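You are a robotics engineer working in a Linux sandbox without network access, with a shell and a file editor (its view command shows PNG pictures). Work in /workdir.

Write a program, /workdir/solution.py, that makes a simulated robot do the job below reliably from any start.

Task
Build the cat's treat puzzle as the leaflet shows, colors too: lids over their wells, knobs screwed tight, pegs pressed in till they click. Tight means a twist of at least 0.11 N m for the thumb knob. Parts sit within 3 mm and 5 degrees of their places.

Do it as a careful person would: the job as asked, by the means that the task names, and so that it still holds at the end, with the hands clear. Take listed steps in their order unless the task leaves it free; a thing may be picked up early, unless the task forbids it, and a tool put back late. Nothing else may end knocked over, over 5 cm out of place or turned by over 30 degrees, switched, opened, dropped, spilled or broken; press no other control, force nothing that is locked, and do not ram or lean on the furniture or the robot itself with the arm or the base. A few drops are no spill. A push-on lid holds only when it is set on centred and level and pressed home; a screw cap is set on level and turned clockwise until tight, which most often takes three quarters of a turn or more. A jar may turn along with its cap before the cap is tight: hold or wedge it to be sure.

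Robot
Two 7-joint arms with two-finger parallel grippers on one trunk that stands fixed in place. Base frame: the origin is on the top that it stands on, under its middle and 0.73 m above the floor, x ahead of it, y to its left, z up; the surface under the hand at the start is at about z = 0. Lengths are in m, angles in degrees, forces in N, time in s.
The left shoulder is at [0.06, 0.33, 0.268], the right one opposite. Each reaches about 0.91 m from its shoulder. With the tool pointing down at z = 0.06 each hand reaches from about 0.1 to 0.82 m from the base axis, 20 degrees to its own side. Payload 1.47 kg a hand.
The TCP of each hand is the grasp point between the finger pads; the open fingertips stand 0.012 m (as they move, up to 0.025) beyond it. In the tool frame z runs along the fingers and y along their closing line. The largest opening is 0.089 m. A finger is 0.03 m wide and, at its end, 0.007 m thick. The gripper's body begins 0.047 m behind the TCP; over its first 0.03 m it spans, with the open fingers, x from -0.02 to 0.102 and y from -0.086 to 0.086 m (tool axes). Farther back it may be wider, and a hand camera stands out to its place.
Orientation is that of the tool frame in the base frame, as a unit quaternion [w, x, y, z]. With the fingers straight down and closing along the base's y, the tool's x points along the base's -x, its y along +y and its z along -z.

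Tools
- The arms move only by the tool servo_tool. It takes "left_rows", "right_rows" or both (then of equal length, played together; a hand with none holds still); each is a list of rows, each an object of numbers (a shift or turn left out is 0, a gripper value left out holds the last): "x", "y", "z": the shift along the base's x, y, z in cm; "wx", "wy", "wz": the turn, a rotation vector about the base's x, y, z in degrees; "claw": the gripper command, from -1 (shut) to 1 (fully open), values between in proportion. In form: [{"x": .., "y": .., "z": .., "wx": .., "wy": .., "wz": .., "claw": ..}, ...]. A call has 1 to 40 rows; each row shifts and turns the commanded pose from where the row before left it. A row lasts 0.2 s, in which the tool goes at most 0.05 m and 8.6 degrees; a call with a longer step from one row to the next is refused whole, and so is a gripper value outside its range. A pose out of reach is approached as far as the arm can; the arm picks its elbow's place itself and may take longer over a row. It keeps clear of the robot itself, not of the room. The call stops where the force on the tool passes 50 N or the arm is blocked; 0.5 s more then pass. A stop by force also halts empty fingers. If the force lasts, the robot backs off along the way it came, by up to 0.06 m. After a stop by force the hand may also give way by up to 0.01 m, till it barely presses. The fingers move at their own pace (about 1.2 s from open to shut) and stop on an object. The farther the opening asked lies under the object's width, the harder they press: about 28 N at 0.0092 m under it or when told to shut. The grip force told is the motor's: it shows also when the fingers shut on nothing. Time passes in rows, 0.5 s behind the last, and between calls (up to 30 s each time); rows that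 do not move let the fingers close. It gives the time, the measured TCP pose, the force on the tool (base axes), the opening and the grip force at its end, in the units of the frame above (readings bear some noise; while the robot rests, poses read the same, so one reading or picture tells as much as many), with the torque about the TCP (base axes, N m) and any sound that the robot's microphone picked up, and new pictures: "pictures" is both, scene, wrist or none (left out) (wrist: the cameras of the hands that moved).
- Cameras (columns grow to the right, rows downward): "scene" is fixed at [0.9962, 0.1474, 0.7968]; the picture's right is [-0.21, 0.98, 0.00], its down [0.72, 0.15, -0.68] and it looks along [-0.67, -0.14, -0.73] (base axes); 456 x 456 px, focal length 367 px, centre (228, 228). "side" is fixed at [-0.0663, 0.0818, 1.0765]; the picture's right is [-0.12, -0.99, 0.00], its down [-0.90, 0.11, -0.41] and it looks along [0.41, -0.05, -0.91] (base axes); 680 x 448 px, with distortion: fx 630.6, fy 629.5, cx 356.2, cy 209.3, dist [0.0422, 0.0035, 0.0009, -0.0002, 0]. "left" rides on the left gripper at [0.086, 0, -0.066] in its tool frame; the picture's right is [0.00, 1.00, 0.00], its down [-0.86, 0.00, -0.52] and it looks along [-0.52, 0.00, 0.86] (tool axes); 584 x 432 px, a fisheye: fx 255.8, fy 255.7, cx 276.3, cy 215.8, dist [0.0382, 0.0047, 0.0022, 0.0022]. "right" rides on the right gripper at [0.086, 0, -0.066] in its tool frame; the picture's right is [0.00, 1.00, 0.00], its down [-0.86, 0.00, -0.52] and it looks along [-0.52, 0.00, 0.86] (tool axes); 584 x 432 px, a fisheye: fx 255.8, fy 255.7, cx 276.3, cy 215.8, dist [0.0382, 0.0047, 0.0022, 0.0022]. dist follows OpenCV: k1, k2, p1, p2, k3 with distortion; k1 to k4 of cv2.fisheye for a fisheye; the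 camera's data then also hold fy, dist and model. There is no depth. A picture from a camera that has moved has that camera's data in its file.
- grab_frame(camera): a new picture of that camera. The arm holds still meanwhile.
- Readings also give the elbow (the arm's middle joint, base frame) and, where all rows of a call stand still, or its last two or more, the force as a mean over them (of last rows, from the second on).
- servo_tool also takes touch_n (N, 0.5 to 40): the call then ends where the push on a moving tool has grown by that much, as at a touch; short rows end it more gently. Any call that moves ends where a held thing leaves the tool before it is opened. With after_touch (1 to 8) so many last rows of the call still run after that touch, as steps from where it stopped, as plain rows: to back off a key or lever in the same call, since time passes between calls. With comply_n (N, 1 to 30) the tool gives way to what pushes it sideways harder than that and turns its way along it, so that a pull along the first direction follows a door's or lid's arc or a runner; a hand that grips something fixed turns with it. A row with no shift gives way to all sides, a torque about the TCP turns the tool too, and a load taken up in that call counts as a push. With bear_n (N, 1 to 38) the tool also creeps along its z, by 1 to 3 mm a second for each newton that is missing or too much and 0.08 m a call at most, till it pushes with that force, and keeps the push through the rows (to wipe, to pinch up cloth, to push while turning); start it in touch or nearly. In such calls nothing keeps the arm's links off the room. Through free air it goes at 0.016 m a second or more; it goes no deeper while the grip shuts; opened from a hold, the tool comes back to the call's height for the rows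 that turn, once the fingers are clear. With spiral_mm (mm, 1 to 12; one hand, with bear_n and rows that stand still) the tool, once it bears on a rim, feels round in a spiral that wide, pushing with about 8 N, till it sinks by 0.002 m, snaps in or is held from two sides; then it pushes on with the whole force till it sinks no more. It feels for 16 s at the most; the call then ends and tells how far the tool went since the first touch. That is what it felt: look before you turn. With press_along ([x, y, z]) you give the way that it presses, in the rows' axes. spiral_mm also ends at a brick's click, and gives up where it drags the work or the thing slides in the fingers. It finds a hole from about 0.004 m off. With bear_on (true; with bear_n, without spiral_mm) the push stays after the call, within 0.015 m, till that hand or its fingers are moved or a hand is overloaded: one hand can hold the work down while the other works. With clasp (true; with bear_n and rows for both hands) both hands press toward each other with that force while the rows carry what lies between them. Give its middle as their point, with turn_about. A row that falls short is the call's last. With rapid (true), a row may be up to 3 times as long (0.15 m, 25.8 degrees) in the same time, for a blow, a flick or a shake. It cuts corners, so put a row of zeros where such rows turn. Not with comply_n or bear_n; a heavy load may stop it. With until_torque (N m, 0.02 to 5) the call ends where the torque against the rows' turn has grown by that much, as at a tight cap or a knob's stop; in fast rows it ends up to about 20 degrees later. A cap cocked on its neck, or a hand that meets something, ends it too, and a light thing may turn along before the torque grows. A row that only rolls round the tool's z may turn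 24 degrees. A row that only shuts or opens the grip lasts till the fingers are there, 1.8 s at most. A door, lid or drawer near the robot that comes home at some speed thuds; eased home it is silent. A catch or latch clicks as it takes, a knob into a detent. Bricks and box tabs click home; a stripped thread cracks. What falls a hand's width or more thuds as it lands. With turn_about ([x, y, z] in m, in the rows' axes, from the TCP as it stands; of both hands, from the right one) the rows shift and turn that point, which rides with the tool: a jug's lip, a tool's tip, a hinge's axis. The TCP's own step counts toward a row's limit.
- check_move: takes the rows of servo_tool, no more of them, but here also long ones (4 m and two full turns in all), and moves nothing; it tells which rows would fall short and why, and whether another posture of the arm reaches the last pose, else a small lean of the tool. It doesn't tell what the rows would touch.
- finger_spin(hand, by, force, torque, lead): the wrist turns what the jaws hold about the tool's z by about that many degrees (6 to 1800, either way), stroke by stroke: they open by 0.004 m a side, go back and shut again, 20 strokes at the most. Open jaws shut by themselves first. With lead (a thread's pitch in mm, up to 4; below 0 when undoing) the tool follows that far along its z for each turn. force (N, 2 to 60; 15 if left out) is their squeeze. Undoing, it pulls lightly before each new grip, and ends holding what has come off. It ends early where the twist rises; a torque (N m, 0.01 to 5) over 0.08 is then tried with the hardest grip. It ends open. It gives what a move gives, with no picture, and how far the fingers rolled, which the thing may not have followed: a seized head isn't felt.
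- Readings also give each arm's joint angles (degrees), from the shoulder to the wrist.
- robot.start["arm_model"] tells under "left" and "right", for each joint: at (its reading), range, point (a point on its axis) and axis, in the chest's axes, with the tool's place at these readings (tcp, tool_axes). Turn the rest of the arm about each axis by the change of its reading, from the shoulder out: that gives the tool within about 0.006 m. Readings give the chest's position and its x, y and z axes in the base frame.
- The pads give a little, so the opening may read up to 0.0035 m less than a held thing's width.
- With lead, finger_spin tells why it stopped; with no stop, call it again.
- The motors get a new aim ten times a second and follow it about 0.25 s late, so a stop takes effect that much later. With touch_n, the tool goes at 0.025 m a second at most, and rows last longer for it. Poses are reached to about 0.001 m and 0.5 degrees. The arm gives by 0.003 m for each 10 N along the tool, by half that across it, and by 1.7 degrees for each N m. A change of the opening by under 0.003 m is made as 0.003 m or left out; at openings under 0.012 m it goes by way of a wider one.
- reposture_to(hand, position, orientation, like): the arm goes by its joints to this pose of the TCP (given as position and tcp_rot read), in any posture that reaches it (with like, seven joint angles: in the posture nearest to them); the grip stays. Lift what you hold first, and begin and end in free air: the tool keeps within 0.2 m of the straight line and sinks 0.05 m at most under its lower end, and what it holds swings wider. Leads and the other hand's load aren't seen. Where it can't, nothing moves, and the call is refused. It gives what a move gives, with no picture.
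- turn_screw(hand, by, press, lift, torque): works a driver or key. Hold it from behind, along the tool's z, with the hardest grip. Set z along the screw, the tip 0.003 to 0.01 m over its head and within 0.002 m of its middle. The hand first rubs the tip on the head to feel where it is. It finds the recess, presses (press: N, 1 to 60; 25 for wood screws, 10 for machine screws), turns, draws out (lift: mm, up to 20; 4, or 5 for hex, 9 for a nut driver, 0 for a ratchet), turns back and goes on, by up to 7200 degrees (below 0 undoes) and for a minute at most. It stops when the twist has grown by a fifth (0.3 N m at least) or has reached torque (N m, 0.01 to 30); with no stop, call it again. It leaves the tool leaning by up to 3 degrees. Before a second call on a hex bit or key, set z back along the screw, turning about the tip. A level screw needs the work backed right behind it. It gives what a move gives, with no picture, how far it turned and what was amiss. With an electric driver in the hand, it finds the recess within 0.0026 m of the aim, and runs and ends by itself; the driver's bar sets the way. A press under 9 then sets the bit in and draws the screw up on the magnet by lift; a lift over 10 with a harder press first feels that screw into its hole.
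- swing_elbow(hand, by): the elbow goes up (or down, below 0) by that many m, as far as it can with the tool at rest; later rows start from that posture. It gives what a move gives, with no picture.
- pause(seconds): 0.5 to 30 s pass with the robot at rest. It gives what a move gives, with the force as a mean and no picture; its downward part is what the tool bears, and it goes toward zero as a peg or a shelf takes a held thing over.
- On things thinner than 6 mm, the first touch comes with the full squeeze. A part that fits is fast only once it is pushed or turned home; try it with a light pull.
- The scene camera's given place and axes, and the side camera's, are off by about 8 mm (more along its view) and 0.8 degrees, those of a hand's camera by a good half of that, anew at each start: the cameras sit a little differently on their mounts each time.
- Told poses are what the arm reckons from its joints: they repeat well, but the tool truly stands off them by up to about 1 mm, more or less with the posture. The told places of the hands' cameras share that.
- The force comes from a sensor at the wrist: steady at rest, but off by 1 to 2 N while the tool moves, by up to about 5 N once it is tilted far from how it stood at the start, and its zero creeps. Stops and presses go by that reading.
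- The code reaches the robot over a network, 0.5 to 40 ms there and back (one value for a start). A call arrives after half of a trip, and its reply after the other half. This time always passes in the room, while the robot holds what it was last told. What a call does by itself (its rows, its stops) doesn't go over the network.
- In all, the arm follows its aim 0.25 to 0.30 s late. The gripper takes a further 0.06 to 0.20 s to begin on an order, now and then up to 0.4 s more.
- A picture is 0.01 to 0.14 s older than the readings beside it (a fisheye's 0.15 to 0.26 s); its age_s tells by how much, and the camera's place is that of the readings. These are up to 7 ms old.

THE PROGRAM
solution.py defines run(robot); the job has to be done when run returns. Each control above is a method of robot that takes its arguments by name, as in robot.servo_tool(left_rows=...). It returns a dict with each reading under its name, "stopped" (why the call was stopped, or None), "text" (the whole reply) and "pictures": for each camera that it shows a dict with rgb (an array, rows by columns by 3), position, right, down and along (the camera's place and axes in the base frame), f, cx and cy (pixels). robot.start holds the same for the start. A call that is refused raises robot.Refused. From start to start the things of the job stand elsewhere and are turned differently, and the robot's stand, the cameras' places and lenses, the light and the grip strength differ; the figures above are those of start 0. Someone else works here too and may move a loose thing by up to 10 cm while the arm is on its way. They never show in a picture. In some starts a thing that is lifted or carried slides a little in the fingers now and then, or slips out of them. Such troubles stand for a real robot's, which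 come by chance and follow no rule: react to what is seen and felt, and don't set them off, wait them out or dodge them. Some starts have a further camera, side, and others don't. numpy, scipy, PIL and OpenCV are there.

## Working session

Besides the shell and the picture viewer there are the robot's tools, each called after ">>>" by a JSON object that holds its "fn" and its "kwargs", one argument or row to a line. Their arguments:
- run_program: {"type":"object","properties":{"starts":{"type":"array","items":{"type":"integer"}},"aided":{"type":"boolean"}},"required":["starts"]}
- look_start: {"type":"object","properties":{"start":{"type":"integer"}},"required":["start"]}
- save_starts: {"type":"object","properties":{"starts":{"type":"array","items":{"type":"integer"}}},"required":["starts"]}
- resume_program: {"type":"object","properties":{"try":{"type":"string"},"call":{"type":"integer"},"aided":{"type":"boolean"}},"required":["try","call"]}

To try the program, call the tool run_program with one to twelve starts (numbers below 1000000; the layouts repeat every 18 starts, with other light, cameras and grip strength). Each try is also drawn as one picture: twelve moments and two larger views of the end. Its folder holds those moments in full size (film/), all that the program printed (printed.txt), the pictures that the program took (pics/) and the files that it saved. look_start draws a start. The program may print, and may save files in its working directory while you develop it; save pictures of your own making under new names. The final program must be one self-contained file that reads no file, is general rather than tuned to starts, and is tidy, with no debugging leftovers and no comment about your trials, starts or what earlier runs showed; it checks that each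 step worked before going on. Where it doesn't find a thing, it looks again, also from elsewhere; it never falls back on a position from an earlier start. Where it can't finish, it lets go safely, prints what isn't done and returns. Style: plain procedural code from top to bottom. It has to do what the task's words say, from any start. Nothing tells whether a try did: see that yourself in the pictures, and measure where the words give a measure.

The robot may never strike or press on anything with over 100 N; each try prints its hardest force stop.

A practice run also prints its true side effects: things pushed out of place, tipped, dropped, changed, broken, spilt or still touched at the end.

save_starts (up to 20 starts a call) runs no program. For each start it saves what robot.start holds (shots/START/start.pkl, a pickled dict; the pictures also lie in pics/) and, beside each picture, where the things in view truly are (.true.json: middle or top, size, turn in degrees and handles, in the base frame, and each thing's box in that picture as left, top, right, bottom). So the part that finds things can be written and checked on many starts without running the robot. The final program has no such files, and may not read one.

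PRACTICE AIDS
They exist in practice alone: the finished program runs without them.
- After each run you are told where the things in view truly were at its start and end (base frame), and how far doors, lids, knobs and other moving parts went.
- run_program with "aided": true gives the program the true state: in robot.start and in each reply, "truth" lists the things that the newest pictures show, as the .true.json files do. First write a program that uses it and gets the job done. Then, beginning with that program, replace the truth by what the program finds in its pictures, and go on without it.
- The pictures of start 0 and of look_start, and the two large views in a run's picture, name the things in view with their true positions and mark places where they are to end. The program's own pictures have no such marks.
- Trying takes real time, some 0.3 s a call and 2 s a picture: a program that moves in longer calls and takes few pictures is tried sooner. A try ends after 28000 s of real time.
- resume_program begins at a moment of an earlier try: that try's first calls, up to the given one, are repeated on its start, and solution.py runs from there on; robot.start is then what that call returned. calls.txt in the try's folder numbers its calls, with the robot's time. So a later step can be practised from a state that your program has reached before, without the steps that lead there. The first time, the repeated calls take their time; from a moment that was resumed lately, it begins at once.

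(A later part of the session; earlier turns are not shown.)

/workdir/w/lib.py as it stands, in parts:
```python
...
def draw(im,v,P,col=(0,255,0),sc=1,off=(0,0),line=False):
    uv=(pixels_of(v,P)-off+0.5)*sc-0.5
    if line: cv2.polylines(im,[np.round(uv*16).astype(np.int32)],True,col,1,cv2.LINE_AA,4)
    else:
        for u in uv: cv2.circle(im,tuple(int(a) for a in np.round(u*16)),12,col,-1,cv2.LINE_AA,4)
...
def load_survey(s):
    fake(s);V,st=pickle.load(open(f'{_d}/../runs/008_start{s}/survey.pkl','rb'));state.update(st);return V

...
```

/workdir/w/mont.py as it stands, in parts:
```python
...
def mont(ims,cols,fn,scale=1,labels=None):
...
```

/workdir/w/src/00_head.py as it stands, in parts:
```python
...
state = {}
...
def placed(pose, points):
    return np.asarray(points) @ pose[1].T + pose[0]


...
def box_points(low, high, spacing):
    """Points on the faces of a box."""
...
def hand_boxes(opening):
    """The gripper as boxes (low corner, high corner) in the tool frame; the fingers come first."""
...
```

```bash
cd /workdir/w; cat src/60_grasp.py
```

```text
# ---------------------------------------------------------------- choosing a grasp
# A grasp is the tool's pose in the part's frame. It serves to "build" the part in, to "pass" it to
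# the other hand, or only to "move" it to where a better one is possible.

def grasp_at(rotation, tip, width, use, cost):
    return {"pose": (tip - rotation[:, 2] * fingertip(width), rotation), "width": width, "use": use, "cost": cost}


def grasps_from_above(shape):
    for yaws, tip, width, cost in shape["holds"]:
        for yaw in yaws:
            for higher in (0.0, 0.002, 0.004):
                yield grasp_at(pointing(yaw), tip + higher * UP, width, "build", cost + 100 * higher)
            for pitch, aside in ((20, 0), (-20, 0), (35, 0), (-35, 0), (0, 0.011), (0, -0.011)):
                rotation = pointing(yaw, pitch)
                higher = 0.015 * abs(np.sin(np.radians(pitch)))
                yield grasp_at(rotation, tip + higher * UP + aside * rotation[:, 0], width, "move",
                               cost + 1.5 + abs(pitch) / 100)


def grasps_when_lying(shape, down):
    """Grasps across the part and from end to end; down is the vertical in the part's frame."""
    length, width = shape["height"], shape["width"]
    is_round = shape["solids"][0][2]
    yaw = heading(down) if is_round else 90 * np.round(heading(down) / 90)
    for roll, end in itertools.product((0, 15, -15, 30, -30) if is_round else (0,), (1, -1)):
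        inward = turn(0, 0, yaw + roll)[:, 0]
        across = np.array([-end * UP, np.cross(inward, -end * UP), inward]).T
        lengthwise = np.array([np.cross(end * UP, inward), end * UP, inward]).T
        for reach in (0.007, 0.005, 0.003):
            cost = abs(roll) / 60 + 80 * (0.007 - reach)
            for k, waist in enumerate(shape["waists"]):
                yield grasp_at(across, waist * UP + reach * inward, width, "pass", cost + 0.1 * k + 0.1 * (end < 0))
            for share, pitch in itertools.product((0.15, 0.4, 0.65, 0.9), (0, 20, -20)):
                tip = share * length * UP + (reach - 0.005 * bool(pitch)) * inward
                yield grasp_at(across @ turn(0, pitch, 0), tip, width, "move", cost + 1.5 + abs(share - 0.5))
            for aside in (0, 0.006, -0.006, 0.011, -0.011) if length < 0.07 else ():
                tip = length / 2 * UP + reach * inward + aside * lengthwise[:, 0]
                yield grasp_at(lengthwise, tip, length, "move", cost + 1.5 + 20 * abs(aside))


def grasps_of(part):
    shape, down = KINDS[part["kind"]], -part["pose"][1][2]
    return sorted(grasps_from_above(shape) if down[2] < -0.7 else grasps_when_lying(shape, down),
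                  key=lambda grasp: grasp["cost"])


def room_to_grasp(tool, width, gap, floors, bodies):
    """The least room that the hand has on its way in and while its fingers shut."""
    opened = placed(tool, hand_points(min(width + 2 * gap, FULL_OPENING)))
    shut = placed(tool, hand_points(width))
    room = min(clearance(shut, floors, 0.01) + FLOOR_CREDIT, clearance(shut, bodies, 0.01))
    for back in (0.0, 0.02, 0.04, STAND_OFF):
        if room > 0:
            points = opened - back * tool[1][:, 2]
            room = min(room, clearance(points, floors, 0.01) + FLOOR_CREDIT, clearance(points, bodies, 0.01))
    return room


def best_grasp(hand, part, step, near_to=None):
    """The best grasp that is clear and in reach, with its opening and its whole cost, or None."""
    floors, bodies = ground(), surroundings(hand, part)[3:]
    own = solids_of(part)
    best = None
    for grasp in grasps_of(part):
        if best is not None and grasp["cost"] > best["cost"]:
            break
        tool = chained(part["pose"], grasp["pose"])
        if tool[1][2, 2] > -0.7 or near_to is not None and np.trace(tool[1].T @ near_to[1]) < 2.7:
            continue
        for gap in (0.006, 0.003):
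            opening = min(grasp["width"] + 2 * gap, FULL_OPENING)
            room = room_to_grasp(tool, grasp["width"], gap, floors, bodies)
            if clearance(placed(tool, hand_points(opening)), own, 0.002) < 0.002:
                continue
            cost = grasp["cost"] + 200 * max(0.0, 0.006 - room) + 80 * (0.006 - gap)
            if room < LEAST_ROOM or best is not None and cost > best["cost"]:
                continue
            posture = min(posture_room(hand, tool), posture_room(hand, backed(tool, STAND_OFF)))
            cost += effort(hand, tool) / 600 + 0.03 * max(0.0, 15 - posture)
            if posture < 4 or best is not None and cost > best["cost"]:
                continue
            if grasp["use"] == "build" and len(KINDS[part["kind"]]["turns"]) < 3:
                if not seatings(hand, dict(part, grip=inverse(grasp["pose"])), step, opening):
                    continue
            best = dict(grasp, opening=opening, cost=cost, room=room)
    return best


def seatings(hand, part, step, opening):
    """The turns of the part in its seat at which the hand is clear and in reach, the best first."""
    bodies = surroundings(hand, part)[3:]
    options = []
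    for yaw in KINDS[part["kind"]]["turns"]:
        seat = chained(step["seat"], (np.zeros(3), turn(0, 0, yaw)))
        tool = chained(chained(state["base"], seat), inverse(part["grip"]))
        room = clearance(placed(tool, hand_points(min(opening, FULL_OPENING))), bodies, 0.012)
        posture = posture_room(hand, tool)
        if room > 0.003 and posture > 6:
            options.append((effort(hand, tool) / 300 + 100 * (0.012 - room) + 0.02 * max(0.0, 30 - posture), seat))
    return [seat for _, seat in sorted(options, key=lambda option: option[0])]


# ---------------------------------------------------------------- picking up and putting down

def follow(hand):
    """Keeps the held part's pose up with its hand's."""
    part = state["held"][hand]
    part["pose"] = chained(tool_pose(hand), part["grip"])
    return part


def holding(hand):
    """Whether the hand still holds its part. One that has slipped out counts as missing, last seen there."""
    if hand in state["held"] and opening_of(hand) < follow(hand)["width"] - 0.006:
        part = state["held"].pop(hand)
        state["last seen"] = middle_of(part)
        forget(part)
    return hand in state["held"]


def let_go(hand, gap=0.004):
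    """Opens the fingers and draws the hand back."""
    part = follow(hand)
    del state["held"][hand]
    set_opening(hand, part["width"] + 2 * gap)
    move(hand, backed(tool_pose(hand), STAND_OFF), step=0.015)


def close_on(hand, part, grasp):
    """Goes in along the fingers, by touch, and shuts them; tells whether the part is between them."""
    tool = chained(part["pose"], grasp["pose"])
    away = (tool[0] - tool_pose(hand)[0]) @ tool[1][:, 2]
    settle(hand, backed(tool, away))
    if move(hand, tool, step=0.005, touch_n=TOUCH):
        move(hand, backed(tool_pose(hand), 0.001))
    if near(hand, tool, 0.0045, 3):
        set_opening(hand, 0)
        if -0.005 < opening_of(hand) - grasp["width"] < 0.004:
            part.update(grip=chained(inverse(tool_pose(hand)), part["pose"]), width=grasp["width"])
            part["grip"][0][1] = inverse(grasp["pose"])[0][1]
            state["held"][hand] = part
            return True
        set_opening(hand, grasp["opening"])
    move(hand, backed(tool_pose(hand), STAND_OFF), step=0.015)
    return False


def confirmed(part, views):
    """Measures the part anew; if it is not there, it is doubted and looked for in the last picture."""
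    fit = best_fit(part, views)
    middle = middle_of(fit)
    level = resting(part["kind"], levelled(fit), np.r_[middle[:2], floor_under(middle)])
    level = fitted(dict(part, pose=level), views, slack=LEVEL_SLACK)
    if level["score"] > fit["score"] - (0.06 if len(leans_at(middle)) == 1 else 0.01):
        fit = level
    there = min(fit["scores"]) > 0.7 * LEAST_SCORE and fit["score"] > LEAST_SCORE
    if there:
        part["pose"] = fit["pose"]
    notice(views[-1], but=part)
    part["doubted"] = not there
    if not there:
        state["last seen"] = middle_of(part)
        take_stock(views[-1:], fallen=True)
    return there


def pick(hand, part, step, grasp):
    """Measures the part from two sides and takes it; gives the grasp that holds it, or None."""
    tool = backed(chained(part["pose"], grasp["pose"]), STAND_OFF)
    first = look_at(hand, middle_of(part), 0.15 + KINDS[part["kind"]]["height"] / 2, ignored=[part], apart_from=tool)
    if first is None or not confirmed(part, [first]):
        return None
    grasp = best_grasp(hand, part, step)
    if grasp is None:
        return None
    tool = backed(chained(part["pose"], grasp["pose"]), STAND_OFF)
    if not travel(hand, tool, grasp["opening"]) or not confirmed(part, [first, shoot(hand)]):
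        return None
    grasp = best_grasp(hand, part, step, near_to=tool)
    if grasp is None:
        return None
    if abs(grasp["opening"] - opening_of(hand)) > 0.002:
        set_opening(hand, grasp["opening"])
    if not close_on(hand, part, grasp):
        return None
    move(hand, shifted(tool_pose(hand), 0.025 * UP), step=0.008)
    return grasp if holding(hand) else None


def free_places(hand):
    """Poses of the hand at which its part rests on a free stretch of the mat, well within reach, the best first."""
    part = follow(hand)
    shape, rotation = KINDS[part["kind"]], levelled(part)
    points, bodies = hand_points(min(part["width"] + 0.008, FULL_OPENING)), surroundings(hand)[2:]
    places = []
    for x, y in itertools.product(np.arange(-0.10, 0.05, 0.02), np.arange(-0.34, 0.35, 0.02)):
        spot = placed(state["board"], (x, y, 0))
        if all(np.linalg.norm((spot - shoulder)[:2]) > SHOULDER_ROOM for shoulder in state["shoulder"].values()):
            for yaw in (0, 45, -45, 90, -90):
                pose = resting(part["kind"], turn(0, 0, yaw) @ rotation, spot)
                free = clearance(placed(pose, shape["outline"]), bodies, 0.05)
                if free > 0.015:
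                    places.append((np.linalg.norm(spot - middle_of(part)) + abs(yaw) / 900 - 10 * free,
                                   chained(pose, inverse(part["grip"]))))
    for _, tool in sorted(places, key=lambda place: place[0]):
        if clearance(placed(tool, points), bodies, 0.01) >= 0.01 and posture_room(hand, tool) > 10:
            yield tool


def put_down(hand):
    """Sets the held part on a free stretch of the mat, by touch."""
    for tool in itertools.islice(free_places(hand), 3):
        arrived = travel(hand, shifted(tool, 0.015 * UP))
        if not holding(hand):
            return
        if arrived:
            break
    move(hand, shifted(tool_pose(hand), -0.2 * UP), step=0.004, touch_n=TOUCH)
    if holding(hand):
        let_go(hand)


# ---------------------------------------------------------------- from hand to hand

def measure_grip(hand, view):
    """Measures how the part sits between the fingers, slid or not; tells whether the picture shows it clearly."""
    part, tool = follow(hand), view["hands"][hand][0]
    yaw_slack = 10 if part["kind"] in ("lid", "drum") else 0.3

    def fit_for(slide, swing, swing_slack):
        pivot = np.array([0, 0, fingertip(part["width"]) - 0.008])
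        slip = (pivot + slide * UP - turn(0, swing, 0) @ pivot, turn(0, swing, 0))
        guess = dict(part, pose=chained(tool, chained(slip, part["grip"])), twins=[part])
        return fitted_across(guess, view, tool[1], (0.003, 0.001, 0.3, swing_slack, yaw_slack))

    best = fit_for(0, 0, 0.3)
    if best["score"] < 0.5 or apart(best, part) > 0.002:
        slips = [fit_for(slide, swing, 10) for slide in (0, 0.005, 0.010) for swing in (0, 15, -15, 35, -35)]
        best = max([best] + slips, key=lambda fit: fit["score"] + 0.08 * (fit is best))
    if best["score"] < LEAST_SCORE:
        return False
    pose = best["pose"]
    if apart(best, part) > 0.002 and np.linalg.norm(turn_between(part["pose"][1], pose[1])) < 5:
        sight, moved = middle_of(best) - view["pose"][0], middle_of(best) - middle_of(part)
        pose = shifted(pose, -sight * (moved @ tool[1][:, 0]) / (sight @ tool[1][:, 0]))
    part.update(pose=pose, grip=chained(inverse(tool), pose))
    return True


def taking_grasp(part):
    """The grasp from above, with the camera on the side away from the hand that holds the part."""
    yaws, tip, width, _ = KINDS[part["kind"]]["holds"][0]
    away = part["grip"][1][2]
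    yaw = heading(-away) if len(yaws) > 4 else min(yaws, key=lambda yaw: -pointing(yaw)[:, 0] @ away)
    return dict(grasp_at(pointing(yaw), np.array(tip), width, "build", 0), opening=width + 0.014)


def meetings(giver, grasp):
    """Poses of the giving hand at which both hands meet in a V, low over the mat, the best first."""
    taker, part = OTHER[giver], follow(giver)
    holds = {giver: inverse(part["grip"]), taker: grasp["pose"]}
    first, second = (holds[hand][1][:, 2] for hand in (giver, taker))
    up, over = -unit(first + second), unit(first - second)
    bodies = ground() + obstacles()
    for z, y, x, (yaw, lean) in itertools.product(np.arange(0.07, 0.21, 0.02), (0.28, 0.32, 0.24), (0.02, -0.02),
                                                  ((-15, 10), (-25, 0), (0, 20))):
        toward = turn(0, 0, yaw * SIDE[taker]) @ state["board"][1][:, 1] * SIDE[taker]
        hinge = np.cross(toward, UP)
        rotation = turn(lean * hinge) @ np.array([hinge, toward, UP]).T @ np.array([np.cross(over, up), over, up])
        pose = (placed(state["board"], (x, SIDE[giver] * y, z)) - rotation @ KINDS[part["kind"]]["middle"], rotation)
        tools = [(hand, backed(chained(pose, holds[hand]), back)) for hand in HANDS for back in (0, STAND_OFF)]
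        if (all(clearance(placed(tool, hand_points(grasp["opening"])), bodies, 0.015) >= 0.015 for _, tool in tools)
                and all(posture_room(hand, tool) > 12 for hand, tool in tools)):
            yield chained(pose, holds[giver])


def hand_over(giver):
    """Passes the held part to the other hand, head first; tells whether that one has it."""
    taker, part = OTHER[giver], state["held"][giver]
    grasp = taking_grasp(part)
    for tool in itertools.islice(meetings(giver, grasp), 3):
        arrived = travel(giver, tool)
        if not holding(giver):
            return False
        if not (arrived and measure_grip(giver, shoot(giver))):
            continue
        grasp = taking_grasp(part)
        if travel(taker, backed(chained(part["pose"], grasp["pose"]), STAND_OFF), grasp["opening"]):
            fit = fitted_across(part, shoot(taker), tool_pose(taker)[1])
            if holding(giver) and fit["score"] > LEAST_SCORE:
                grip = part["grip"]
                part["pose"] = fit["pose"]
                if close_on(taker, part, grasp):
                    del state["held"][giver]
                    set_opening(giver, part["width"] + 0.016)
                    move(giver, backed(tool_pose(giver), STAND_OFF), step=0.015)
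                    park(giver)
                    return holding(taker)
                part["grip"] = grip
        park(taker)
        if not holding(giver):
            return False
    return False
```

```bash
cd /workdir/w; cat src/70_build.py dev_log.py dev_res.py lib.py ed.py mk.sh
```

```text
# ---------------------------------------------------------------- building in

def set_base(pose):
    state["base"] = pose
    for part in state["parts"]:
        if "seat" in part:
            part["pose"] = chained(pose, part["seat"])


def measure_base(views):
    """Measures the base anew where enough of it shows; tells whether it is where it should be."""
    rims, usable = rims_of(BASE), [open_pixels(view, parts=state["parts"]) for view in views]
    stiffness = np.array([300, 300, 2e3, 3e3, 3e3, 60])
    pose, edges = fit_rims(views, state["base"], rims, usable, (6, 4, 3, 2), stiffness)
    shown = sum((sampled(mask, pixels_of(view, placed(pose, rims[0]))) > 0.99).sum()
                for view, mask in zip(views, usable))
    matched = sum(len(found[0]) for found in edges)
    if matched >= max(LEAST_EDGES, 0.3 * shown):
        set_base(pose)
    return matched >= 0.3 * shown or shown < 3 * LEAST_EDGES


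def find_base_again(hand):
    """Looks for the base from high up, after it has been moved."""
    position, yaw = state["base"][0], heading(state["base"][1][:, 0])
    view = look_at(hand, position, 0.3, pitches=(-20,))
    if view is not None:
        before = state["base"]
        set_base(match_plate(view, BASE, position, 0.12, yaw + np.arange(-30, 31, 2), [position[2]])[0])
        if not measure_base([view]):
            set_base(before)


def seat_pose(hand, seat):
    """The tool's pose that puts the held part in the seat."""
    return chained(chained(state["base"], seat), inverse(state["held"][hand]["grip"]))


def line_up(hand, step):
    """Brings the part just over its seat, by the camera; gives the seat with the part's turn in it, or None."""
    part, tried = follow(hand), []
    for _ in range(5):
        seats = [seat for seat in seatings(hand, part, step, part["width"] + 0.008)
                 if all(np.trace(seat[1].T @ other[1]) < 2.5 for other in tried)]
        if not seats:
            return None
        over = (step["engage"] + HOVER) * UP
        seat = next((seat for seat in seats if near(hand, shifted(seat_pose(hand, seat), over), 0.03, 6)), seats[0])
        hover = shifted(seat_pose(hand, seat), over)
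        if near(hand, hover, 0.015, 6):
            settle(hand, hover)
        arrived = near(hand, hover) or travel(hand, hover)
        if not holding(hand):
            return None
        view = shoot(hand)
        if not (arrived and measure_grip(hand, view)):
            tried.append(seat)
        elif not measure_base([view]):
            find_base_again(hand)
        elif near(hand, shifted(seat_pose(hand, seat), over), 0.004, 4):
            settle(hand, shifted(seat_pose(hand, seat), (step["engage"] + 0.003) * UP))
            return seat
        if not holding(hand):
            return None
    return None


def height_over(hand, goal):
    """How far the tool is over the goal, less what the arm gives under its push."""
    return tool_pose(hand)[0][2] + GIVE * reading(hand, "contact_force")[2] - goal[0][2]


def lower_in(hand, seat, step):
    """Lowers the part by touch, feeling round for the way in where it meets a rim; tells whether it is in."""
    goal = seat_pose(hand, seat)
    move(hand, shifted(tool_pose(hand), -(height_over(hand, goal) + 0.004) * UP), step=0.003, touch_n=TOUCH)
    for feeling in ({}, {"spiral_mm": 4}):
        if holding(hand) and step["stop"] + 0.0025 < height_over(hand, goal) < step["engage"] + 0.005:
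            play(hand, [{}] * 5, bear_n=SEATING_FORCE, press_along=[0, 0, -1], **feeling)
    return holding(hand) and height_over(hand, goal) < (step["stop"] + step["engage"]) / 2 + 0.001


def screw_tight(hand):
    """Turns the held knob till it is tight; tells whether it ran down its whole thread before that."""
    thread, rolled = 360 * (THREAD_START - KNOB_SEAT) / KNOB_LEAD, 0.0
    while rolled < 2 * thread:
        reply = command("finger_spin", hand=hand, by=900, lead=1000 * KNOB_LEAD, torque=KNOB_TORQUE)
        rolled += max(reply["fingers rolled"], 100)
        if reply["stopped"]:
            return "torque" in reply["stopped"] and rolled > 0.7 * thread
    return False


def press_home(hand, part):
    """Presses on the head of a peg in its hole with the shut fingertips; tells whether it clicked."""
    rotation = pointing(heading(-tool_pose(hand)[1][:, 0]))
    head = placed(chained(state["base"], part["seat"]), (0, 0, KINDS[part["kind"]]["height"]))
    home = (head + fingertip(0) * UP, rotation)
    set_opening(hand, 0)
    settle(hand, shifted(home, (CLICK_TRAVEL + 0.006) * UP))
    if move(hand, shifted(home, -0.003 * UP), step=0.003, touch_n=TOUCH):
        play(hand, [{}] * 12, bear_n=CLICK_FORCE)
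    move(hand, shifted(home, 0.04 * UP), step=0.01, opening=part["width"] + 0.03)
    return "snap" in state["heard"]


def sits_right(hand, part):
    """Looks at the part from two sides; tells whether it is in its seat. If not, its pose is as seen."""
    views = [shoot(hand)]
    for _ in range(2):
        view = look_at(hand, middle_of(part), 0.15 + KINDS[part["kind"]]["height"] / 2, ignored=[part],
                       apart_from=tool_pose(hand))
        views += [] if view is None else [view]
        measure_base(views)
        level, free = fitted(part, views, slack=LEVEL_SLACK), best_fit(part, views)
        yaw = turn_between(part["pose"][1], level["pose"][1])[2] * (len(KINDS[part["kind"]]["turns"]) < 3)
        if level["score"] > max(LEAST_SCORE, free["score"] - 0.08) and apart(level, part) < 0.002 and abs(yaw) < 3:
            return True
    part.update(pose=free["pose"], doubted=free["score"] < LEAST_SCORE)
    return False


def set_in(hand, step):
    """Builds the held part in; tells whether it is in its seat, and fast where it should be."""
    part = state["held"][hand]
    for _ in range(3):
        seat = line_up(hand, step)
        if seat is None:
            return False
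        state["heard"] = ""
        if lower_in(hand, seat, step):
            break
        if not holding(hand):
            return False
        move(hand, shifted(tool_pose(hand), HOVER * UP), step=0.005)
    else:
        return False
    fast = screw_tight(hand) if part["kind"] == "knob" else "peg" not in part["kind"]
    let_go(hand)
    part.update(seat=seat, pose=chained(state["base"], seat))
    if "peg" in part["kind"]:
        fast = "snap" in state["heard"] or press_home(hand, part)
    if sits_right(hand, part) and fast:
        return True
    del part["seat"]
    state["last seen"] = middle_of(part)
    return False


# ---------------------------------------------------------------- the job

def all_known():
    return all(missing(kind, colour) <= 0 for kind in KINDS for colour in KINDS[kind]["colours"])


def search():
    """Looks for missing parts, beginning where one was last seen, and keeps high till they are found."""
    for hand in HANDS:
        move(hand, shifted(tool_pose(hand), UP * max(0.0, 0.17 - tool_pose(hand)[0][2])), step=0.02)
    state["surveyed"] = False
    spots = [placed(state["board"], (x, y, 0)) for x in (-0.11, 0.11) for y in np.arange(-0.4, 0.41, 0.2)]
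    last = np.r_[state["last seen"][:2], floor_under(state["last seen"])]
    views = []
    for spot in [last, last] + sorted(spots, key=lambda spot: np.linalg.norm(spot - last)):
        hand = "left" if spot[1] > 0 else "right"
        park(OTHER[hand])
        view = look_at(hand, spot, 0.25, pitches=(-25, -10), apart_from=tool_pose(hand) if spot is last else None)
        if view is not None:
            views = views[-1:] + [view]
            take_stock(views, fallen=True)
        if all_known():
            break
    state["surveyed"] = True


def choice_for(part, step):
    """The part with the hand and the grasp for it, or None."""
    sideways = placed(inverse(state["board"]), middle_of(part))[1]
    for hand in sorted(HANDS, key=lambda hand: -SIDE[hand] * sideways):
        grasp = best_grasp(hand, part, step)
        if grasp is not None:
            return part, hand, grasp
    return None


def easiest(step):
    """The part to take for this step, with the hand and the grasp, or None. One on the base goes first."""
    parts = [part for part in loose_parts(step["kind"], step["colour"]) if not part.get("doubted")]
    choices = [choice for choice in (choice_for(part, step) for part in parts) if choice is not None]
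    return min(choices, key=lambda choice: choice[2]["cost"] - 1000 * floor_under(middle_of(choice[0])), default=None)


def build(step):
    """Finds, takes and sets in the part for one step; tells whether it is in."""
    for _ in range(ATTEMPTS):
        if not all_known():
            search()
        choice = easiest(step)
        if choice is None:
            return False
        part, hand, grasp = choice
        park(OTHER[hand])
        grasp = pick(hand, part, step, grasp)
        if grasp is None:
            continue
        if grasp["use"] == "pass" and hand_over(hand):
            hand = OTHER[hand]
            grasp["use"] = "build"
        if grasp["use"] == "build" and set_in(hand, step):
            return True
        if holding(hand):
            put_down(hand)
    return False


def run(robot):
    begin(robot)
    if not (find_base([as_view(hand, robot.start["pictures"][hand]) for hand in HANDS]) and survey()):
        print("Nothing is done: the puzzle base was not found.")
        return
    plan = read_leaflet("right")
    for step in steps_for(*plan):
        if not build(step):
            print("Not done:", step["kind"])
    for hand in HANDS:
        park(hand)

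# ---- development logging
import pickle,time,traceback
np.set_printoptions(precision=4,suppress=True,linewidth=200)
LOG=open('log.txt','w');DEPTH=[0];NCALL=[0];VIEWS=[];TRUTH=[None]
def L(*a):
    LOG.write(f"{NCALL[0]:4d} {state['reading']['time']:6.1f} "+'  '*DEPTH[0]+' '.join(str(x) for x in a)+'\n');LOG.flush()
def brief(x):
    if isinstance(x,dict):
        if 'rgb' in x: return f"view{x.get('n')}"
        if 'use' in x: return f"<{x['use']} w{x['width']} c{x['cost']:.2f} room{x.get('room',0)*1000:.1f} op{x.get('opening',0):.3f}>"
        if 'engage' in x: return f"<step {x['kind']} {x['colour']} {x['seat'][0]}>"
        if 'kind' in x: return f"<{x['colour']} {x['kind']} {middle_of(x)} tilt{tilt_of(x['pose'][1][:,2]):.1f} yaw{heading(x['pose'][1][:,0]):.1f}>"
    if isinstance(x,tuple) and len(x)==2 and getattr(x[1],'shape',0)==(3,3): return f"[{x[0]} tilt{180-tilt_of(x[1][:,2]):.1f} yaw{heading(-x[1][:,0]):.1f}]"
    if isinstance(x,(list,tuple)): return '('+','.join(brief(y) for y in x)+')'
    return str(x)
def logged(name,after=None):
    f=globals()[name]
    def g(*a,**k):
        t=time.process_time();L('>',name,brief(a));DEPTH[0]+=1
        try: r=f(*a,**k)
        finally: DEPTH[0]-=1
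        L('<',name,brief(r),f'cpu{time.process_time()-t:.1f}',after(*a) if after else '');return r
    globals()[name]=g
def brieflog(name,after):
    f=globals()[name]
    def g(*a,**k):
        r=f(*a,**k);s=after(r,*a,**k)
        if s: L(name,s)
        return r
    globals()[name]=g
_command=command
def command(name,**a):
    r=_command(name,**a);NCALL[0]+=1
    h=a.get('hand') or ('left' if 'left_rows' in a else 'right')
    extra=[l for l in r['text'].split('\n') if not l.startswith(('left_','right_','time','chest','truth')) and 'joints allow' not in l]
    if 'truth' in r: TRUTH[0]=r['truth']
    o={k:v for k,v in a.items() if 'rows' not in k}
    if name not in('grab_frame','pause','check_move') and (o or r['stopped'] or len(extra)>0):
        L('*',name,h,o,tool_pose(h)[0],'F',reading(h,'contact_force'),'w',opening_of(h),' / '.join(extra)[:420].replace('the force on the tool changed by as much as was asked; the commanded pose now lies on the row\'s line, as far along as the tool got','TOUCH'))
    return r
_shoot=shoot
def shoot(hand):
    v=_shoot(hand);v['n']=len(VIEWS);VIEWS.append(0)
    d={k:x for k,x in v.items() if k!='rgb'};d['truth']=TRUTH[0];d['call']=NCALL[0];d['rgb']=cv2.imencode('.png',v['rgb'])[1]
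    pickle.dump((d,{k:x for k,x in state.items() if k not in('robot','reading')}),open(f"view{v['n']}.pkl",'wb'));L('shoot',hand,v['n']);return v
def gripinfo(h,*a):
    p=state['held'].get(h)
    if p is None: return ''
    return f"grip {p['grip'][0]*1000} axis {p['grip'][1][:,2]} x {p['grip'][1][:,0]}"
for n in('build','pick','hand_over','put_down','set_in','line_up','lower_in','search','read_leaflet','survey','screw_tight','press_home','sits_right','find_base_again'): logged(n)
logged('close_on',gripinfo)
brieflog('measure_grip',lambda r,h,v:f"{r} {gripinfo(h)}")
brieflog('measure_base',lambda r,v:f"{r} {state['base'][0]} {turn_between(np.eye(3),state['base'][1]).round(2)}")
brieflog('best_grasp',lambda r,h,p,*a,**k:f"{h} {brief(p)} {brief(r)} "+(brief(chained(p['pose'],r['pose'])) if r else ''))
brieflog('confirmed',lambda r,p,v:f"{r} {brief(p)}")
brieflog('travel',lambda r,h,g,*a:(f"ODD {h} {reading(h,'joint angles')} {easy_joints(h,g)}" if effort(h,g)>45 else '') if r else f"SHORT {h} {brief(g)} {brief(tool_pose(h))} {reading(h,'joint angles')}")
brieflog('height_over',lambda r,h,g:f"{r*1000:.1f}")
_fitted=fitted
def fitted(part,views,*a,**k):
    r=_fitted(part,views,*a,**k);c=sys._getframe(1).f_code.co_name
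    if c in('fitted_across','sits_right','confirmed') or c=='<genexpr>' and sys._getframe(3).f_code.co_name in('confirmed','sits_right'):
        L('fit',c,np.round(r['scores'],2),'moved',((middle_of(r)-middle_of(part))*1000).round(1),turn_between(part['pose'][1],r['pose'][1]).round(1))
    return r
import sys
_fit_rims=fit_rims
def fit_rims(views,pose,rims,usable,*a):
    r=_fit_rims(views,pose,rims,usable,*a)
    L('rims',[len(e[0]) for e in r[1]],'of',[int((sampled(m,pixels_of(v,placed(r[0],rims[0])))>.99).sum()) for v,m in zip(views,usable)]);return r
_forget=forget
def forget(p): L('FORGET',brief(p));_forget(p)
_take_stock=take_stock
def take_stock(views,fallen=False):
    before=list(state['parts']);_take_stock(views,fallen)
    for p in state['parts']:
        if not any(p is q for q in before): L('FOUND',brief(p),round(p['score'],2))
        if p.get('doubted'): L('DOUBTED',brief(p))
_run=run
def run(robot):
    try: _run(robot)
    except Exception: L(traceback.format_exc());print(traceback.format_exc())
def restore(robot,run,n):
    begin(robot) if 'arm_model' in robot.start else None
    d,st=pickle.load(open(f'/workdir/runs/{run}/view{n}.pkl','rb'))
    state.update(st);state['robot']=robot;state['reading']=robot.start
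def show(r): L(' | '.join(l for l in r['text'].split('\n') if not any(k in l for k in('elbow','joint angles','chest'))), [k for k in r if not k.startswith(('left','right','chest'))])
import glob,os,pickle,json,time,types
_d=os.path.dirname(os.path.abspath(__file__))
exec(''.join(open(f).read() for f in sorted(glob.glob(_d+'/src/*.py'))))
from mont import mont
np.set_printoptions(precision=4,suppress=True,linewidth=200)
def fake(s):
    st=pickle.load(open(f'{_d}/../shots/{s}/start.pkl','rb'))
    state.update(robot=types.SimpleNamespace(start=st),reading=st,mount={h:np.zeros(6) for h in HANDS},chest=(np.array(st['chest position']),np.array(st['chest axes']).T))
    begin(state['robot'])
    return st
def truth(s):
    T={}
    for f in sorted(glob.glob(f'{_d}/../shots/{s}/pics/*.true.json')):
        for t in json.load(open(f))['things']: T[(t['name'],tuple(t['centre']))]=t
    return list(T.values())
def ortho(v,x0,x1,y0,y1,z,res,grid=None):
    X,Y=np.meshgrid(np.arange(x1,x0,-res),np.arange(y1,y0,-res),indexing='ij')
    uv=pixels_of(v,np.stack([X,Y,X*0+z],-1)).astype(np.float32)
    im=cv2.remap(v['rgb'],uv[...,0],uv[...,1],cv2.INTER_CUBIC)
    if grid:
        n=int(round(grid/res));im[::n,::4]=(255,0,0);im[::4,::n]=(255,0,0)
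    return im
def old(d):
    h=d[1];q=Rotation.from_matrix(d[3][1]).as_quat()
    state['reading']={h+'_position':d[3][0],h+'_tcp_rot':[q[3],*q[:3]],h+'_width':d[4]}
    return as_view(h,d[2])
def draw(im,v,P,col=(0,255,0),sc=1,off=(0,0),line=False):
    uv=(pixels_of(v,P)-off+0.5)*sc-0.5
    if line: cv2.polylines(im,[np.round(uv*16).astype(np.int32)],True,col,1,cv2.LINE_AA,4)
    else:
        for u in uv: cv2.circle(im,tuple(int(a) for a in np.round(u*16)),12,col,-1,cv2.LINE_AA,4)
def tri(obs):
    A=np.zeros((3,3));b=np.zeros(3)
    for v,uv in obs:
        d=rays_of(v,np.array(uv,float));M=np.eye(3)-np.outer(d,d);A+=M;b+=M@v['pose'][0]
    return np.linalg.solve(A,b)
def crop(v,P,half=55,sc=3):
    u=np.round(pixels_of(v,np.array(P))).astype(int);im=cv2.copyMakeBorder(v['rgb'],200,200,200,200,0)[u[1]+200-half:u[1]+200+half,u[0]+200-half:u[0]+200+half]
    return cv2.resize(im,None,fx=sc,fy=sc,interpolation=cv2.INTER_CUBIC),u-half
NAMES={'treat cup':'cup','swivel lid':'lid','forked post':'post','tipping drum':'drum','tall peg':'tall peg','short peg':'short peg','thumb knob':'knob'}
def true_pose(t):
    k=NAMES[t['name']];c=np.array(t['centre'])
    if 'peg' in k: R=turn(0,0,t['yaw'])@turn(t['tilt'],0,0)
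    else: R=turn(0,0,t['yaw']+180*(k=='lid'))
    off=np.array([0.0165 if k=='lid' else 0,0,KINDS[k]['height']/2])
    return c-R@off,R

def outline(im,v,part,sc=1,off=(0,0),col=(0,255,0)):
    K=KINDS[part['kind']];p=part['pose']
    for c,P in K['pieces']:
        W=placed(p,P);h=cv2.convexHull(pixels_of(v,W).astype(np.float32),returnPoints=False)[:,0];W=W[h]
        W=np.vstack([np.linspace(a,b,5,endpoint=False) for a,b in zip(W,np.roll(W,-1,0))]);draw(im,v,W,col,sc,off,True)
    for c,r in K['holes']: draw(im,v,placed(p,ring(r)+c),(255,0,255),sc,off,True)
def shown(v,part,half=65,sc=2):
    im,off=crop(v,middle_of(part),half,sc);outline(im,v,part,sc,off);return im
def versus(part,T):
    c=middle_of(part);t=min([t for t in T if NAMES.get(t['name'])==part['kind']],key=lambda t:np.linalg.norm(c-t['centre']))
    R=part['pose'][1]
    if 'peg' in part['kind']: dy=wrapped(heading(R[:,2])-t['yaw']-90,180);dt=abs(tilt_of(R[:,2])-90)-abs(t['tilt']-90)
    else: dy=0 if part['kind'] in('cup','knob') else wrapped(heading(R[:,0])-t['yaw']-180*(part['kind']=='lid'),360 if part['kind']=='lid' else 180);dt=tilt_of(R[:,2])-t['tilt']
    return f"{part['kind']:9s} {part['colour']:6s} at {np.array(t['centre'])} err {((c-t['centre'])*1000).round(1)} yaw {dy:.1f} tilt {dt:.1f} score {part.get('score',0):.2f} cover {part.get('cover',0):.2f}"
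def load_survey(s):
    fake(s);V,st=pickle.load(open(f'{_d}/../runs/008_start{s}/survey.pkl','rb'));state.update(st);return V

def loadview(run,n,start=None):
    import re
    d,st=pickle.load(open(f'{_d}/../runs/{run}/view{n}.pkl','rb'))
    if 'robot' not in state: fake(int(re.search(r'start(\d+)',run).group(1))%18 if start is None else start)
    state.update(st);d['rgb']=cv2.imdecode(d['rgb'],1);return d
def save(im,name='v.png'): cv2.imwrite(_d+'/'+name,im[...,::-1])
def asat(v):
    state['reading']=dict(state['reading'])
    for h in HANDS:
        q=Rotation.from_matrix(v['hands'][h][0][1]).as_quat()
        state['reading'].update({h+'_position':v['hands'][h][0][0]-state['offset'][h],h+'_tcp_rot':[q[3],*q[:3]],h+'_width':v['hands'][h][1]})
import re
def sub(f,a,b,c=1):
    s=open('src/'+f).read();assert a in s,(f,a);open('src/'+f,'w').write(s.replace(a,b) if c==0 else s.replace(a,b,c))
def redef(f,name,new):
    s=open('src/'+f).read();m=re.search(r'^def '+name+r'\(.*?\n(?=\n\n|\Z)',s,re.S|re.M);assert m,(f,name)
    s=s[:m.start()]+(new.strip('\n')+'\n'+s[m.end():] if new else s[m.end()+2:])
    open('src/'+f,'w').write(s)
#!/bin/bash
cd /workdir/w; cat src/*.py $@ > ../solution.py; python3 -m py_compile ../solution.py; rm -rf ../__pycache__
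```

```bash
cd /workdir/w; cat t25.py; echo ------; cat t26.py; echo -----; cat t23.py; echo ----; cat t20.py; cat mont.py; ls ../runs/009_start0 | head -20; du -sh ../runs; df -h /workdir | tail -1
```

```text
from lib import *
ims=[];lab=[]
def strip(v):
    tool,op=v['hands'][v['hand']]
    # rectify onto plane x=+0.015 of the tool
    Z,Y=np.meshgrid(np.arange(0.024,-0.012,-0.0002),np.arange(-0.064,0.064,0.0002),indexing='ij')
    uv=pixels_of(v,placed(tool,np.stack([Z*0+0.015,Y,Z],-1))).astype(np.float32)
    im=cv2.remap(v['rgb'],uv[...,0],uv[...,1],cv2.INTER_CUBIC);im=(255*(im/255.)**0.6).astype(np.uint8)
    for y in(op/2,-op/2,op/2+.007,-op/2-.007): im[::3,int(round((y+0.064)/0.0002))]=(255,0,0)
    im[int(round((0.024-fingertip(op))/0.0002)),::3]=(255,0,0)
    return im
for s in (1,2,3,4,6,12,17):
    V=load_survey(s)
    for h in HANDS:
        v=[v for v in V if v['hand']==h][0];ims.append(strip(v));lab.append(f"{s}{h} {(state['mount'][h][:3]*1000).round(1)}")
for n in(3,12):
    v=loadview('009_start0',n);ims.append(strip(v));lab.append(f"0{v['hand']} {(state['mount'][v['hand']][:3]*1000).round(1)}")
mont(ims,2,'v.png',1,lab)
------
from lib import *
ims=[]
for s,h in((0,'left'),(5,'right')):
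    st=fake(s);v=as_view(h,st['pictures'][h]);im=v['rgb'][215:432,60:500];im=cv2.resize(im,None,fx=3.5,fy=3.5,interpolation=cv2.INTER_CUBIC);im=(255*(im/255.)**0.5).astype(np.uint8);ims.append(im)
    print({k:v[k] for k in('f','fy','cx','cy','dist')},v['rgb'].shape)
mont(ims,1,'v.png')
for s in range(18):
    st=fake(s);print(s,[(round(st['pictures'][h]['f']),round(st['pictures'][h]['cx']),round(st['pictures'][h]['cy']),st['pictures'][h]['rgb'].shape[:2],st[h+'_width']) for h in HANDS])
-----
from lib import *
run='009_start0'
for n in (22,26,30,48,52,60,66,75,81,88,93,97,98,101,102,111,112,64,72,79,86):
    v=loadview(run,n);h=v['hand']
    q=Rotation.from_matrix(v['hands'][h][0][1]).as_quat()
    state['reading']=dict(state['reading']);state['reading'].update({h+'_position':v['hands'][h][0][0]-state['offset'][h],h+'_tcp_rot':[q[3],*q[:3]],h+'_width':v['hands'][h][1]})
    state['base']=shifted(state['base'],0.001*UP)
    p=state['held'][h];g=p['grip'];t=time.time();r=measure_grip(h,v)
    b=state['base'];r2=measure_base([v]) 
    print(n,p['kind'],r,(g[0]*1000).round(1),(p['grip'][0]*1000).round(1),turn_between(g[1],p['grip'][1]).round(1),r2,((state['base'][0]-b[0])*1000).round(1),f'{time.time()-t:.1f}s')
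----
from lib import *
import sys
run=sys.argv[1];ns=list(map(int,sys.argv[2].split(',')))
ims=[]
for n in ns:
    v=loadview(run,n);ims.append(v['rgb'][60:400,110:450])
mont(ims,4,'v.png',1.3,ns)
import cv2,numpy as np
def mont(ims,cols,fn,scale=1,labels=None):
    ims=[cv2.resize(np.ascontiguousarray(i[:,:,::-1]),None,fx=scale,fy=scale,interpolation=cv2.INTER_CUBIC if scale>1 else cv2.INTER_AREA) for i in ims]
    H=max(i.shape[0] for i in ims);W=max(i.shape[1] for i in ims)
    out=np.zeros((H*((len(ims)+cols-1)//cols),W*cols,3),np.uint8)
    for k,i in enumerate(ims):
        cv2.putText(i,str(labels[k] if labels else k),(3,16),0,0.55,(0,255,255),1,cv2.LINE_AA)
        out[k//cols*H:k//cols*H+i.shape[0],k%cols*W:k%cols*W+i.shape[1]]=i
    cv2.imwrite(fn,out)
calls.txt
film
film.png
log.txt
pics
printed.txt
solution.py
view0.pkl
view1.pkl
view10.pkl
view100.pkl
view101.pkl
view102.pkl
view103.pkl
view104.pkl
view105.pkl
view106.pkl
view107.pkl
view108.pkl
view109.pkl
517M	../runs
/dev/vda        252G  2.2G   79G   3% /
```

```bash
cd /workdir/w; cat > t27.py <<'E'
from lib import *
ims=[]
for s,h in((1,'left'),(3,'right')):
    V=[v for v in load_survey(s) if v['hand']==h]
    print(len(V),[round(v['hands'][h][1],4) for v in V])
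    m=np.mean([v['rgb'].astype(float) for v in V],0).astype(np.uint8)
    im=m[235:400,90:470];im=cv2.resize(im,None,fx=4,fy=4,interpolation=cv2.INTER_CUBIC);im=(255*(im/255.)**0.6).astype(np.uint8)
    v=V[0];tool,op=v['hands'][h];tool=(tool[0]+(state['offset'][h] if h=='right' else 0),tool[1])
    for low,high in hand_boxes(op)[:2]:
        draw(im,v,placed(tool,box_points(low,high,0.004)),(255,0,0),4,(90,235))
    ims.append(im)
mont(ims,1,'v.png')
E
python3 t27.py
```

```text
7 [0.0888, 0.0888, 0.0888, 0.0888, 0.0888, 0.0888, 0.0888]
7 [0.0888, 0.0888, 0.0888, 0.0888, 0.0888, 0.0888, 0.0888]
```

View /workdir/w/v.png

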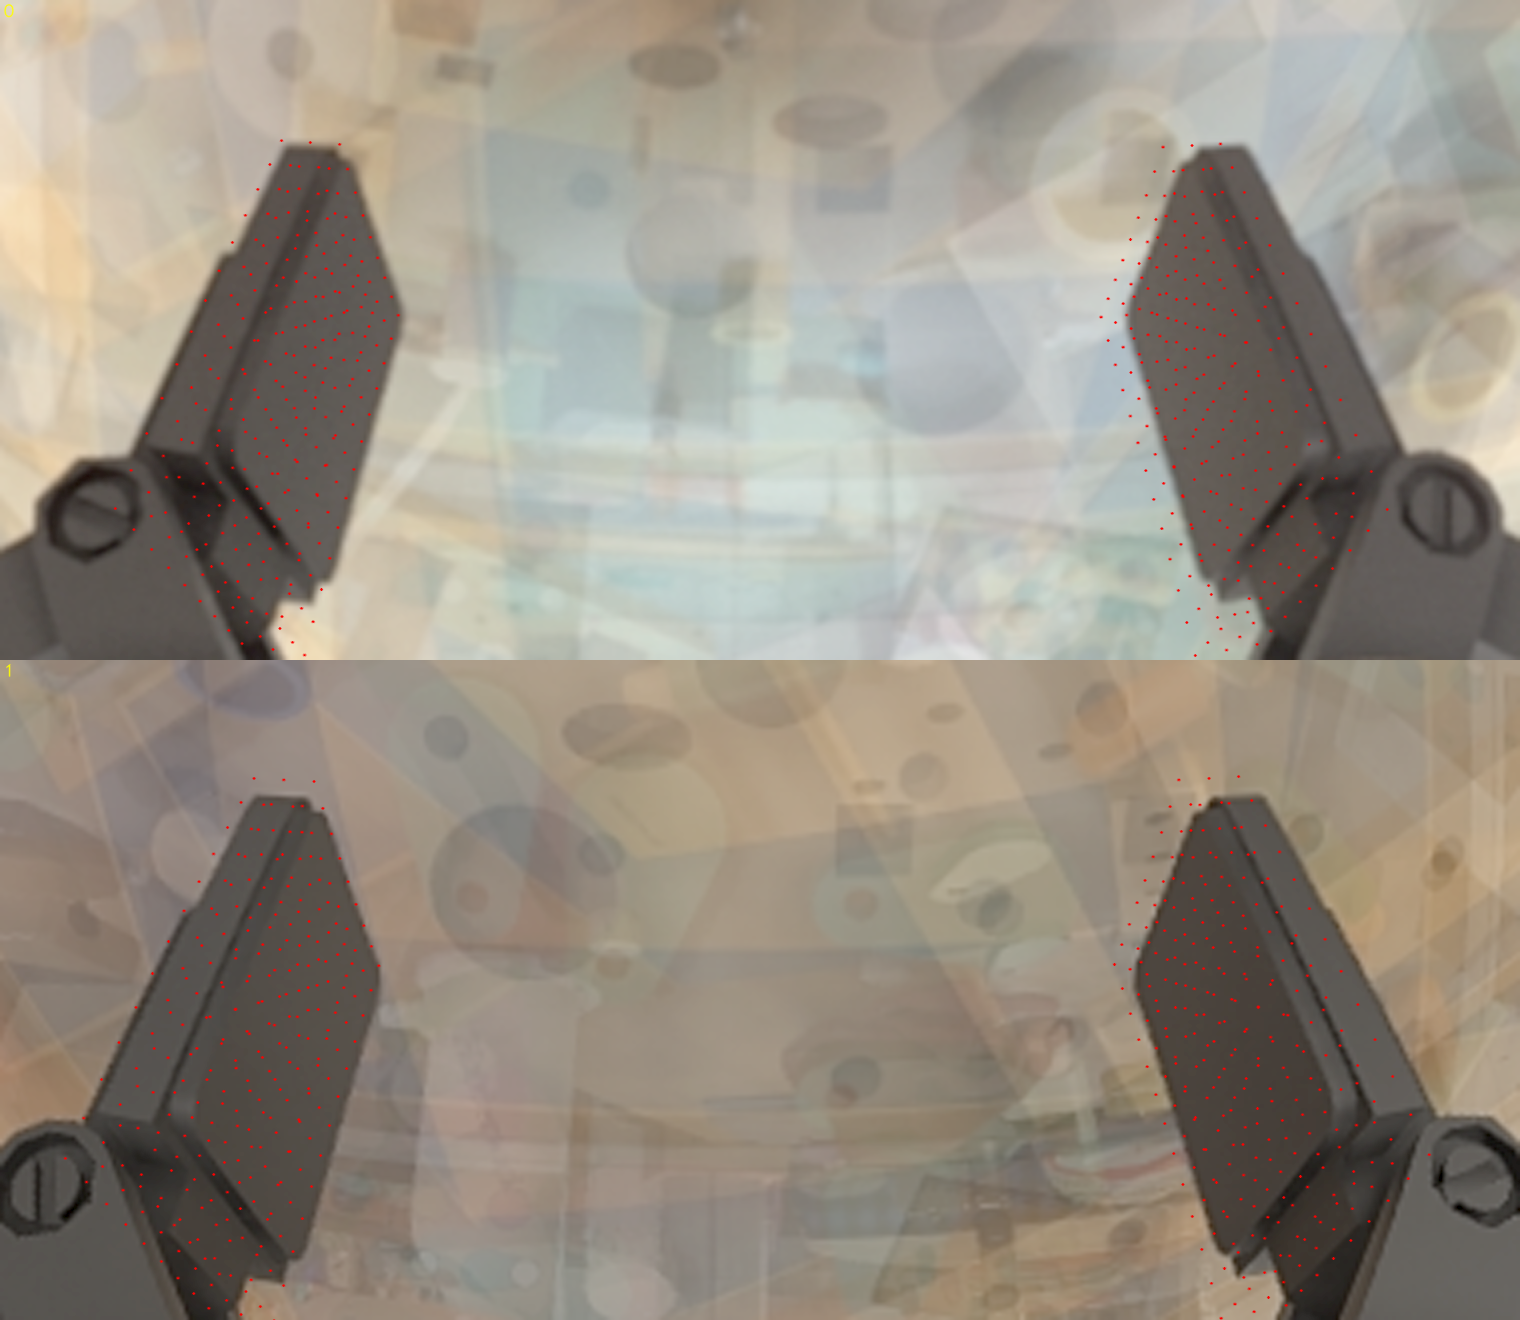

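```bash
cd /workdir/w; ls ../runs/008_start1 ../runs/008_start1/pics | head -70 | tr '\n' ' '; cat ../runs/008_start1/pics/$(ls ../runs/008_start1/pics | grep 'left.json' | sed -n 2p); ls ../runs/006_start5/pics | wc -l;  ls ../runs/006_start12/pics | wc -l; cat ba.py | head -60
```

```text
../runs/008_start1: calls.txt film film.png leaflet.pkl pics printed.txt solution.py survey.pkl  ../runs/008_start1/pics: 000_left.json 000_left.png 000_right.json 000_right.png 000_scene.json 000_scene.png 000_side.json 000_side.png 005_left.json 005_left.png 009_left.json 009_left.png 013_left.json 013_left.png 016_left.json 016_left.png 020_left.json 020_left.png 024_left.json 024_left.png 027_left.json 027_left.png 031_left.json 031_left.png 034_left.json 034_left.png 039_right.json 039_right.png 043_right.json 043_right.png 047_right.json 047_right.png 050_right.json 050_right.png 054_right.json 054_right.png 058_right.json 058_right.png 061_right.json 061_right.png 065_right.json 065_right.png 068_right.json 068_right.png 072_right.json 072_right.png 076_right.json 076_right.png {"position": [0.2724, 0.0081, 0.29], "right": [0.0013, 1.0, -0.001], "down": [0.9868, -0.0012, 0.1622], "along": [0.1622, -0.0012, -0.9868], "f": 255.8, "cx": 276.3, "cy": 215.8, "fy": 255.7, "dist": [0.0382, 0.0047, 0.0022, 0.0022], "model": "fisheye", "age_s": 0.231}86
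84
from geo import *
D=[d for d in pickle.load(open('d1.pkl','rb')) if d[0]=='base']
F=np.array([[.0676,.112,.0105],[.0676,.0327,.0105],[.072,-.039,.0062],[.072,-.119,.0062],[.04,-.079,.0062],[.005,-.119,.0062],[.002,.082,.016],[.002,-.014,.016],[-.062,.1,.0215],[-.062,.02,.0215],[-.062,-.06,.0215]])
def rim(F):
    P=[];N=[]
    for i,(a,b,r) in enumerate(F):
        if i<2:
            for n in [(1,0),(0,1),(-1,0),(0,-1)]:
                for s in np.linspace(-.7,.7,6): P.append([a+r*(n[0]-s*n[1]),b+r*(n[1]+s*n[0])]);N.append(n)
        else:
            for t in np.arange(24)*np.pi/12: P.append([a+r*np.cos(t),b+r*np.sin(t)]);N.append([np.cos(t),np.sin(t)])
    for n in [(1,0),(0,1),(-1,0),(0,-1)]:
        for s in np.linspace(-.9,.9,20): P.append([.1*(n[0]-s*n[1]),.15*(n[1]+s*n[0])]);N.append([-n[0],-n[1]])
    return np.c_[P,np.zeros(len(P))],np.c_[N,np.zeros(len(P))]
def world(b,P): return P@Rot.from_rotvec([0,0,b[3]]).as_matrix().T+b[:3]
def edges(c,P,N,L):
    uv=proj(c,P);T=np.cross(N,[0,0,1.]);t=proj(c,P+T*1e-4)-uv;n=np.c_[t[:,1],-t[:,0]];n/=np.linalg.norm(n,axis=1)[:,None]
    n*=np.sign(((proj(c,P+N*1e-4)-uv)*n).sum(1))[:,None]
    s=np.arange(-L,L+.01,.25);q=uv[:,None]+s[None,:,None]*n[:,None]
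    g=gaussian_filter(c['rgb'][...,0].astype(float),.6)
    v=map_coordinates(g,[q[...,1],q[...,0]],order=3,prefilter=True)
    d=np.gradient(v,axis=1)*4;k=d.argmax(1);i=np.arange(len(k));kk=np.clip(k,1,len(s)-2)
    a,b,cc=d[i,kk-1],d[i,kk],d[i,kk+1];off=.5*(a-cc)/(a-2*b+cc-1e-9)
    ok=(k==kk)&(b>0.06*v.max(1)+1)&(uv[:,1]>5)&(uv[:,1]<400)&(np.hypot(uv[:,0]-c['cx'],uv[:,1]-c['cy'])<270)&~((uv[:,1]>255)&(np.abs(uv[:,0]-c['cx'])>80))
    return uv+(s[kk]+.25*off)[:,None]*n,n,ok
x=np.r_[np.zeros(12),.365,.05,.031,0,F.ravel()]
H={'left':0,'right':6}
for it,L in enumerate([12,12,8,6,4,3,2,2]):
    P,N=rim(x[16:].reshape(-1,3));obs=[edges(cam(d[2],x[H[d[1]]:H[d[1]]+6]),world(x[12:16],P),N,L) for d in D]
    free=16 if it<4 else len(x)
    def res(y,split=False):
        z=np.r_[y,x[len(y):]];P=world(z[12:16],rim(z[16:].reshape(-1,3))[0])
        r=[((proj(cam(d[2],z[H[d[1]]:H[d[1]]+6]),P)-o[0])*o[1]).sum(1)[o[2]] for d,o in zip(D,obs)]
        return r if split else np.concatenate(r)
    r=least_squares(res,x[:free],loss='cauchy',f_scale=max(.3,L/6),x_scale=1e-3);x[:free]=r.x
    print(L,np.median(abs(r.fun)),len(r.fun))
np.set_printoptions(precision=2,suppress=True)
print(x[:6]*1000,x[6:12]*1000,x[12:16]*1000);print(x[16:].reshape(-1,3)*1000)
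pickle.dump({'left':x[:6],'right':x[6:12]},open('cal0.pkl','wb'))
P=world(x[12:16],rim(x[16:].reshape(-1,3))[0])
for d,o in zip(D,obs):
    c=cam(d[2],x[H[d[1]]:H[d[1]]+6]);f=lambda y:((proj(c,world(np.r_[y[:3],y[3]],P-x[12:15])+x[12:15])-o[0])*o[1]).sum(1)[o[2]]
    r=least_squares(f,np.zeros(4),loss='cauchy',f_scale=.3,x_scale=1e-3);print(d[1],r.x*1000,np.median(abs(r.fun)).round(2),len(r.fun))
```

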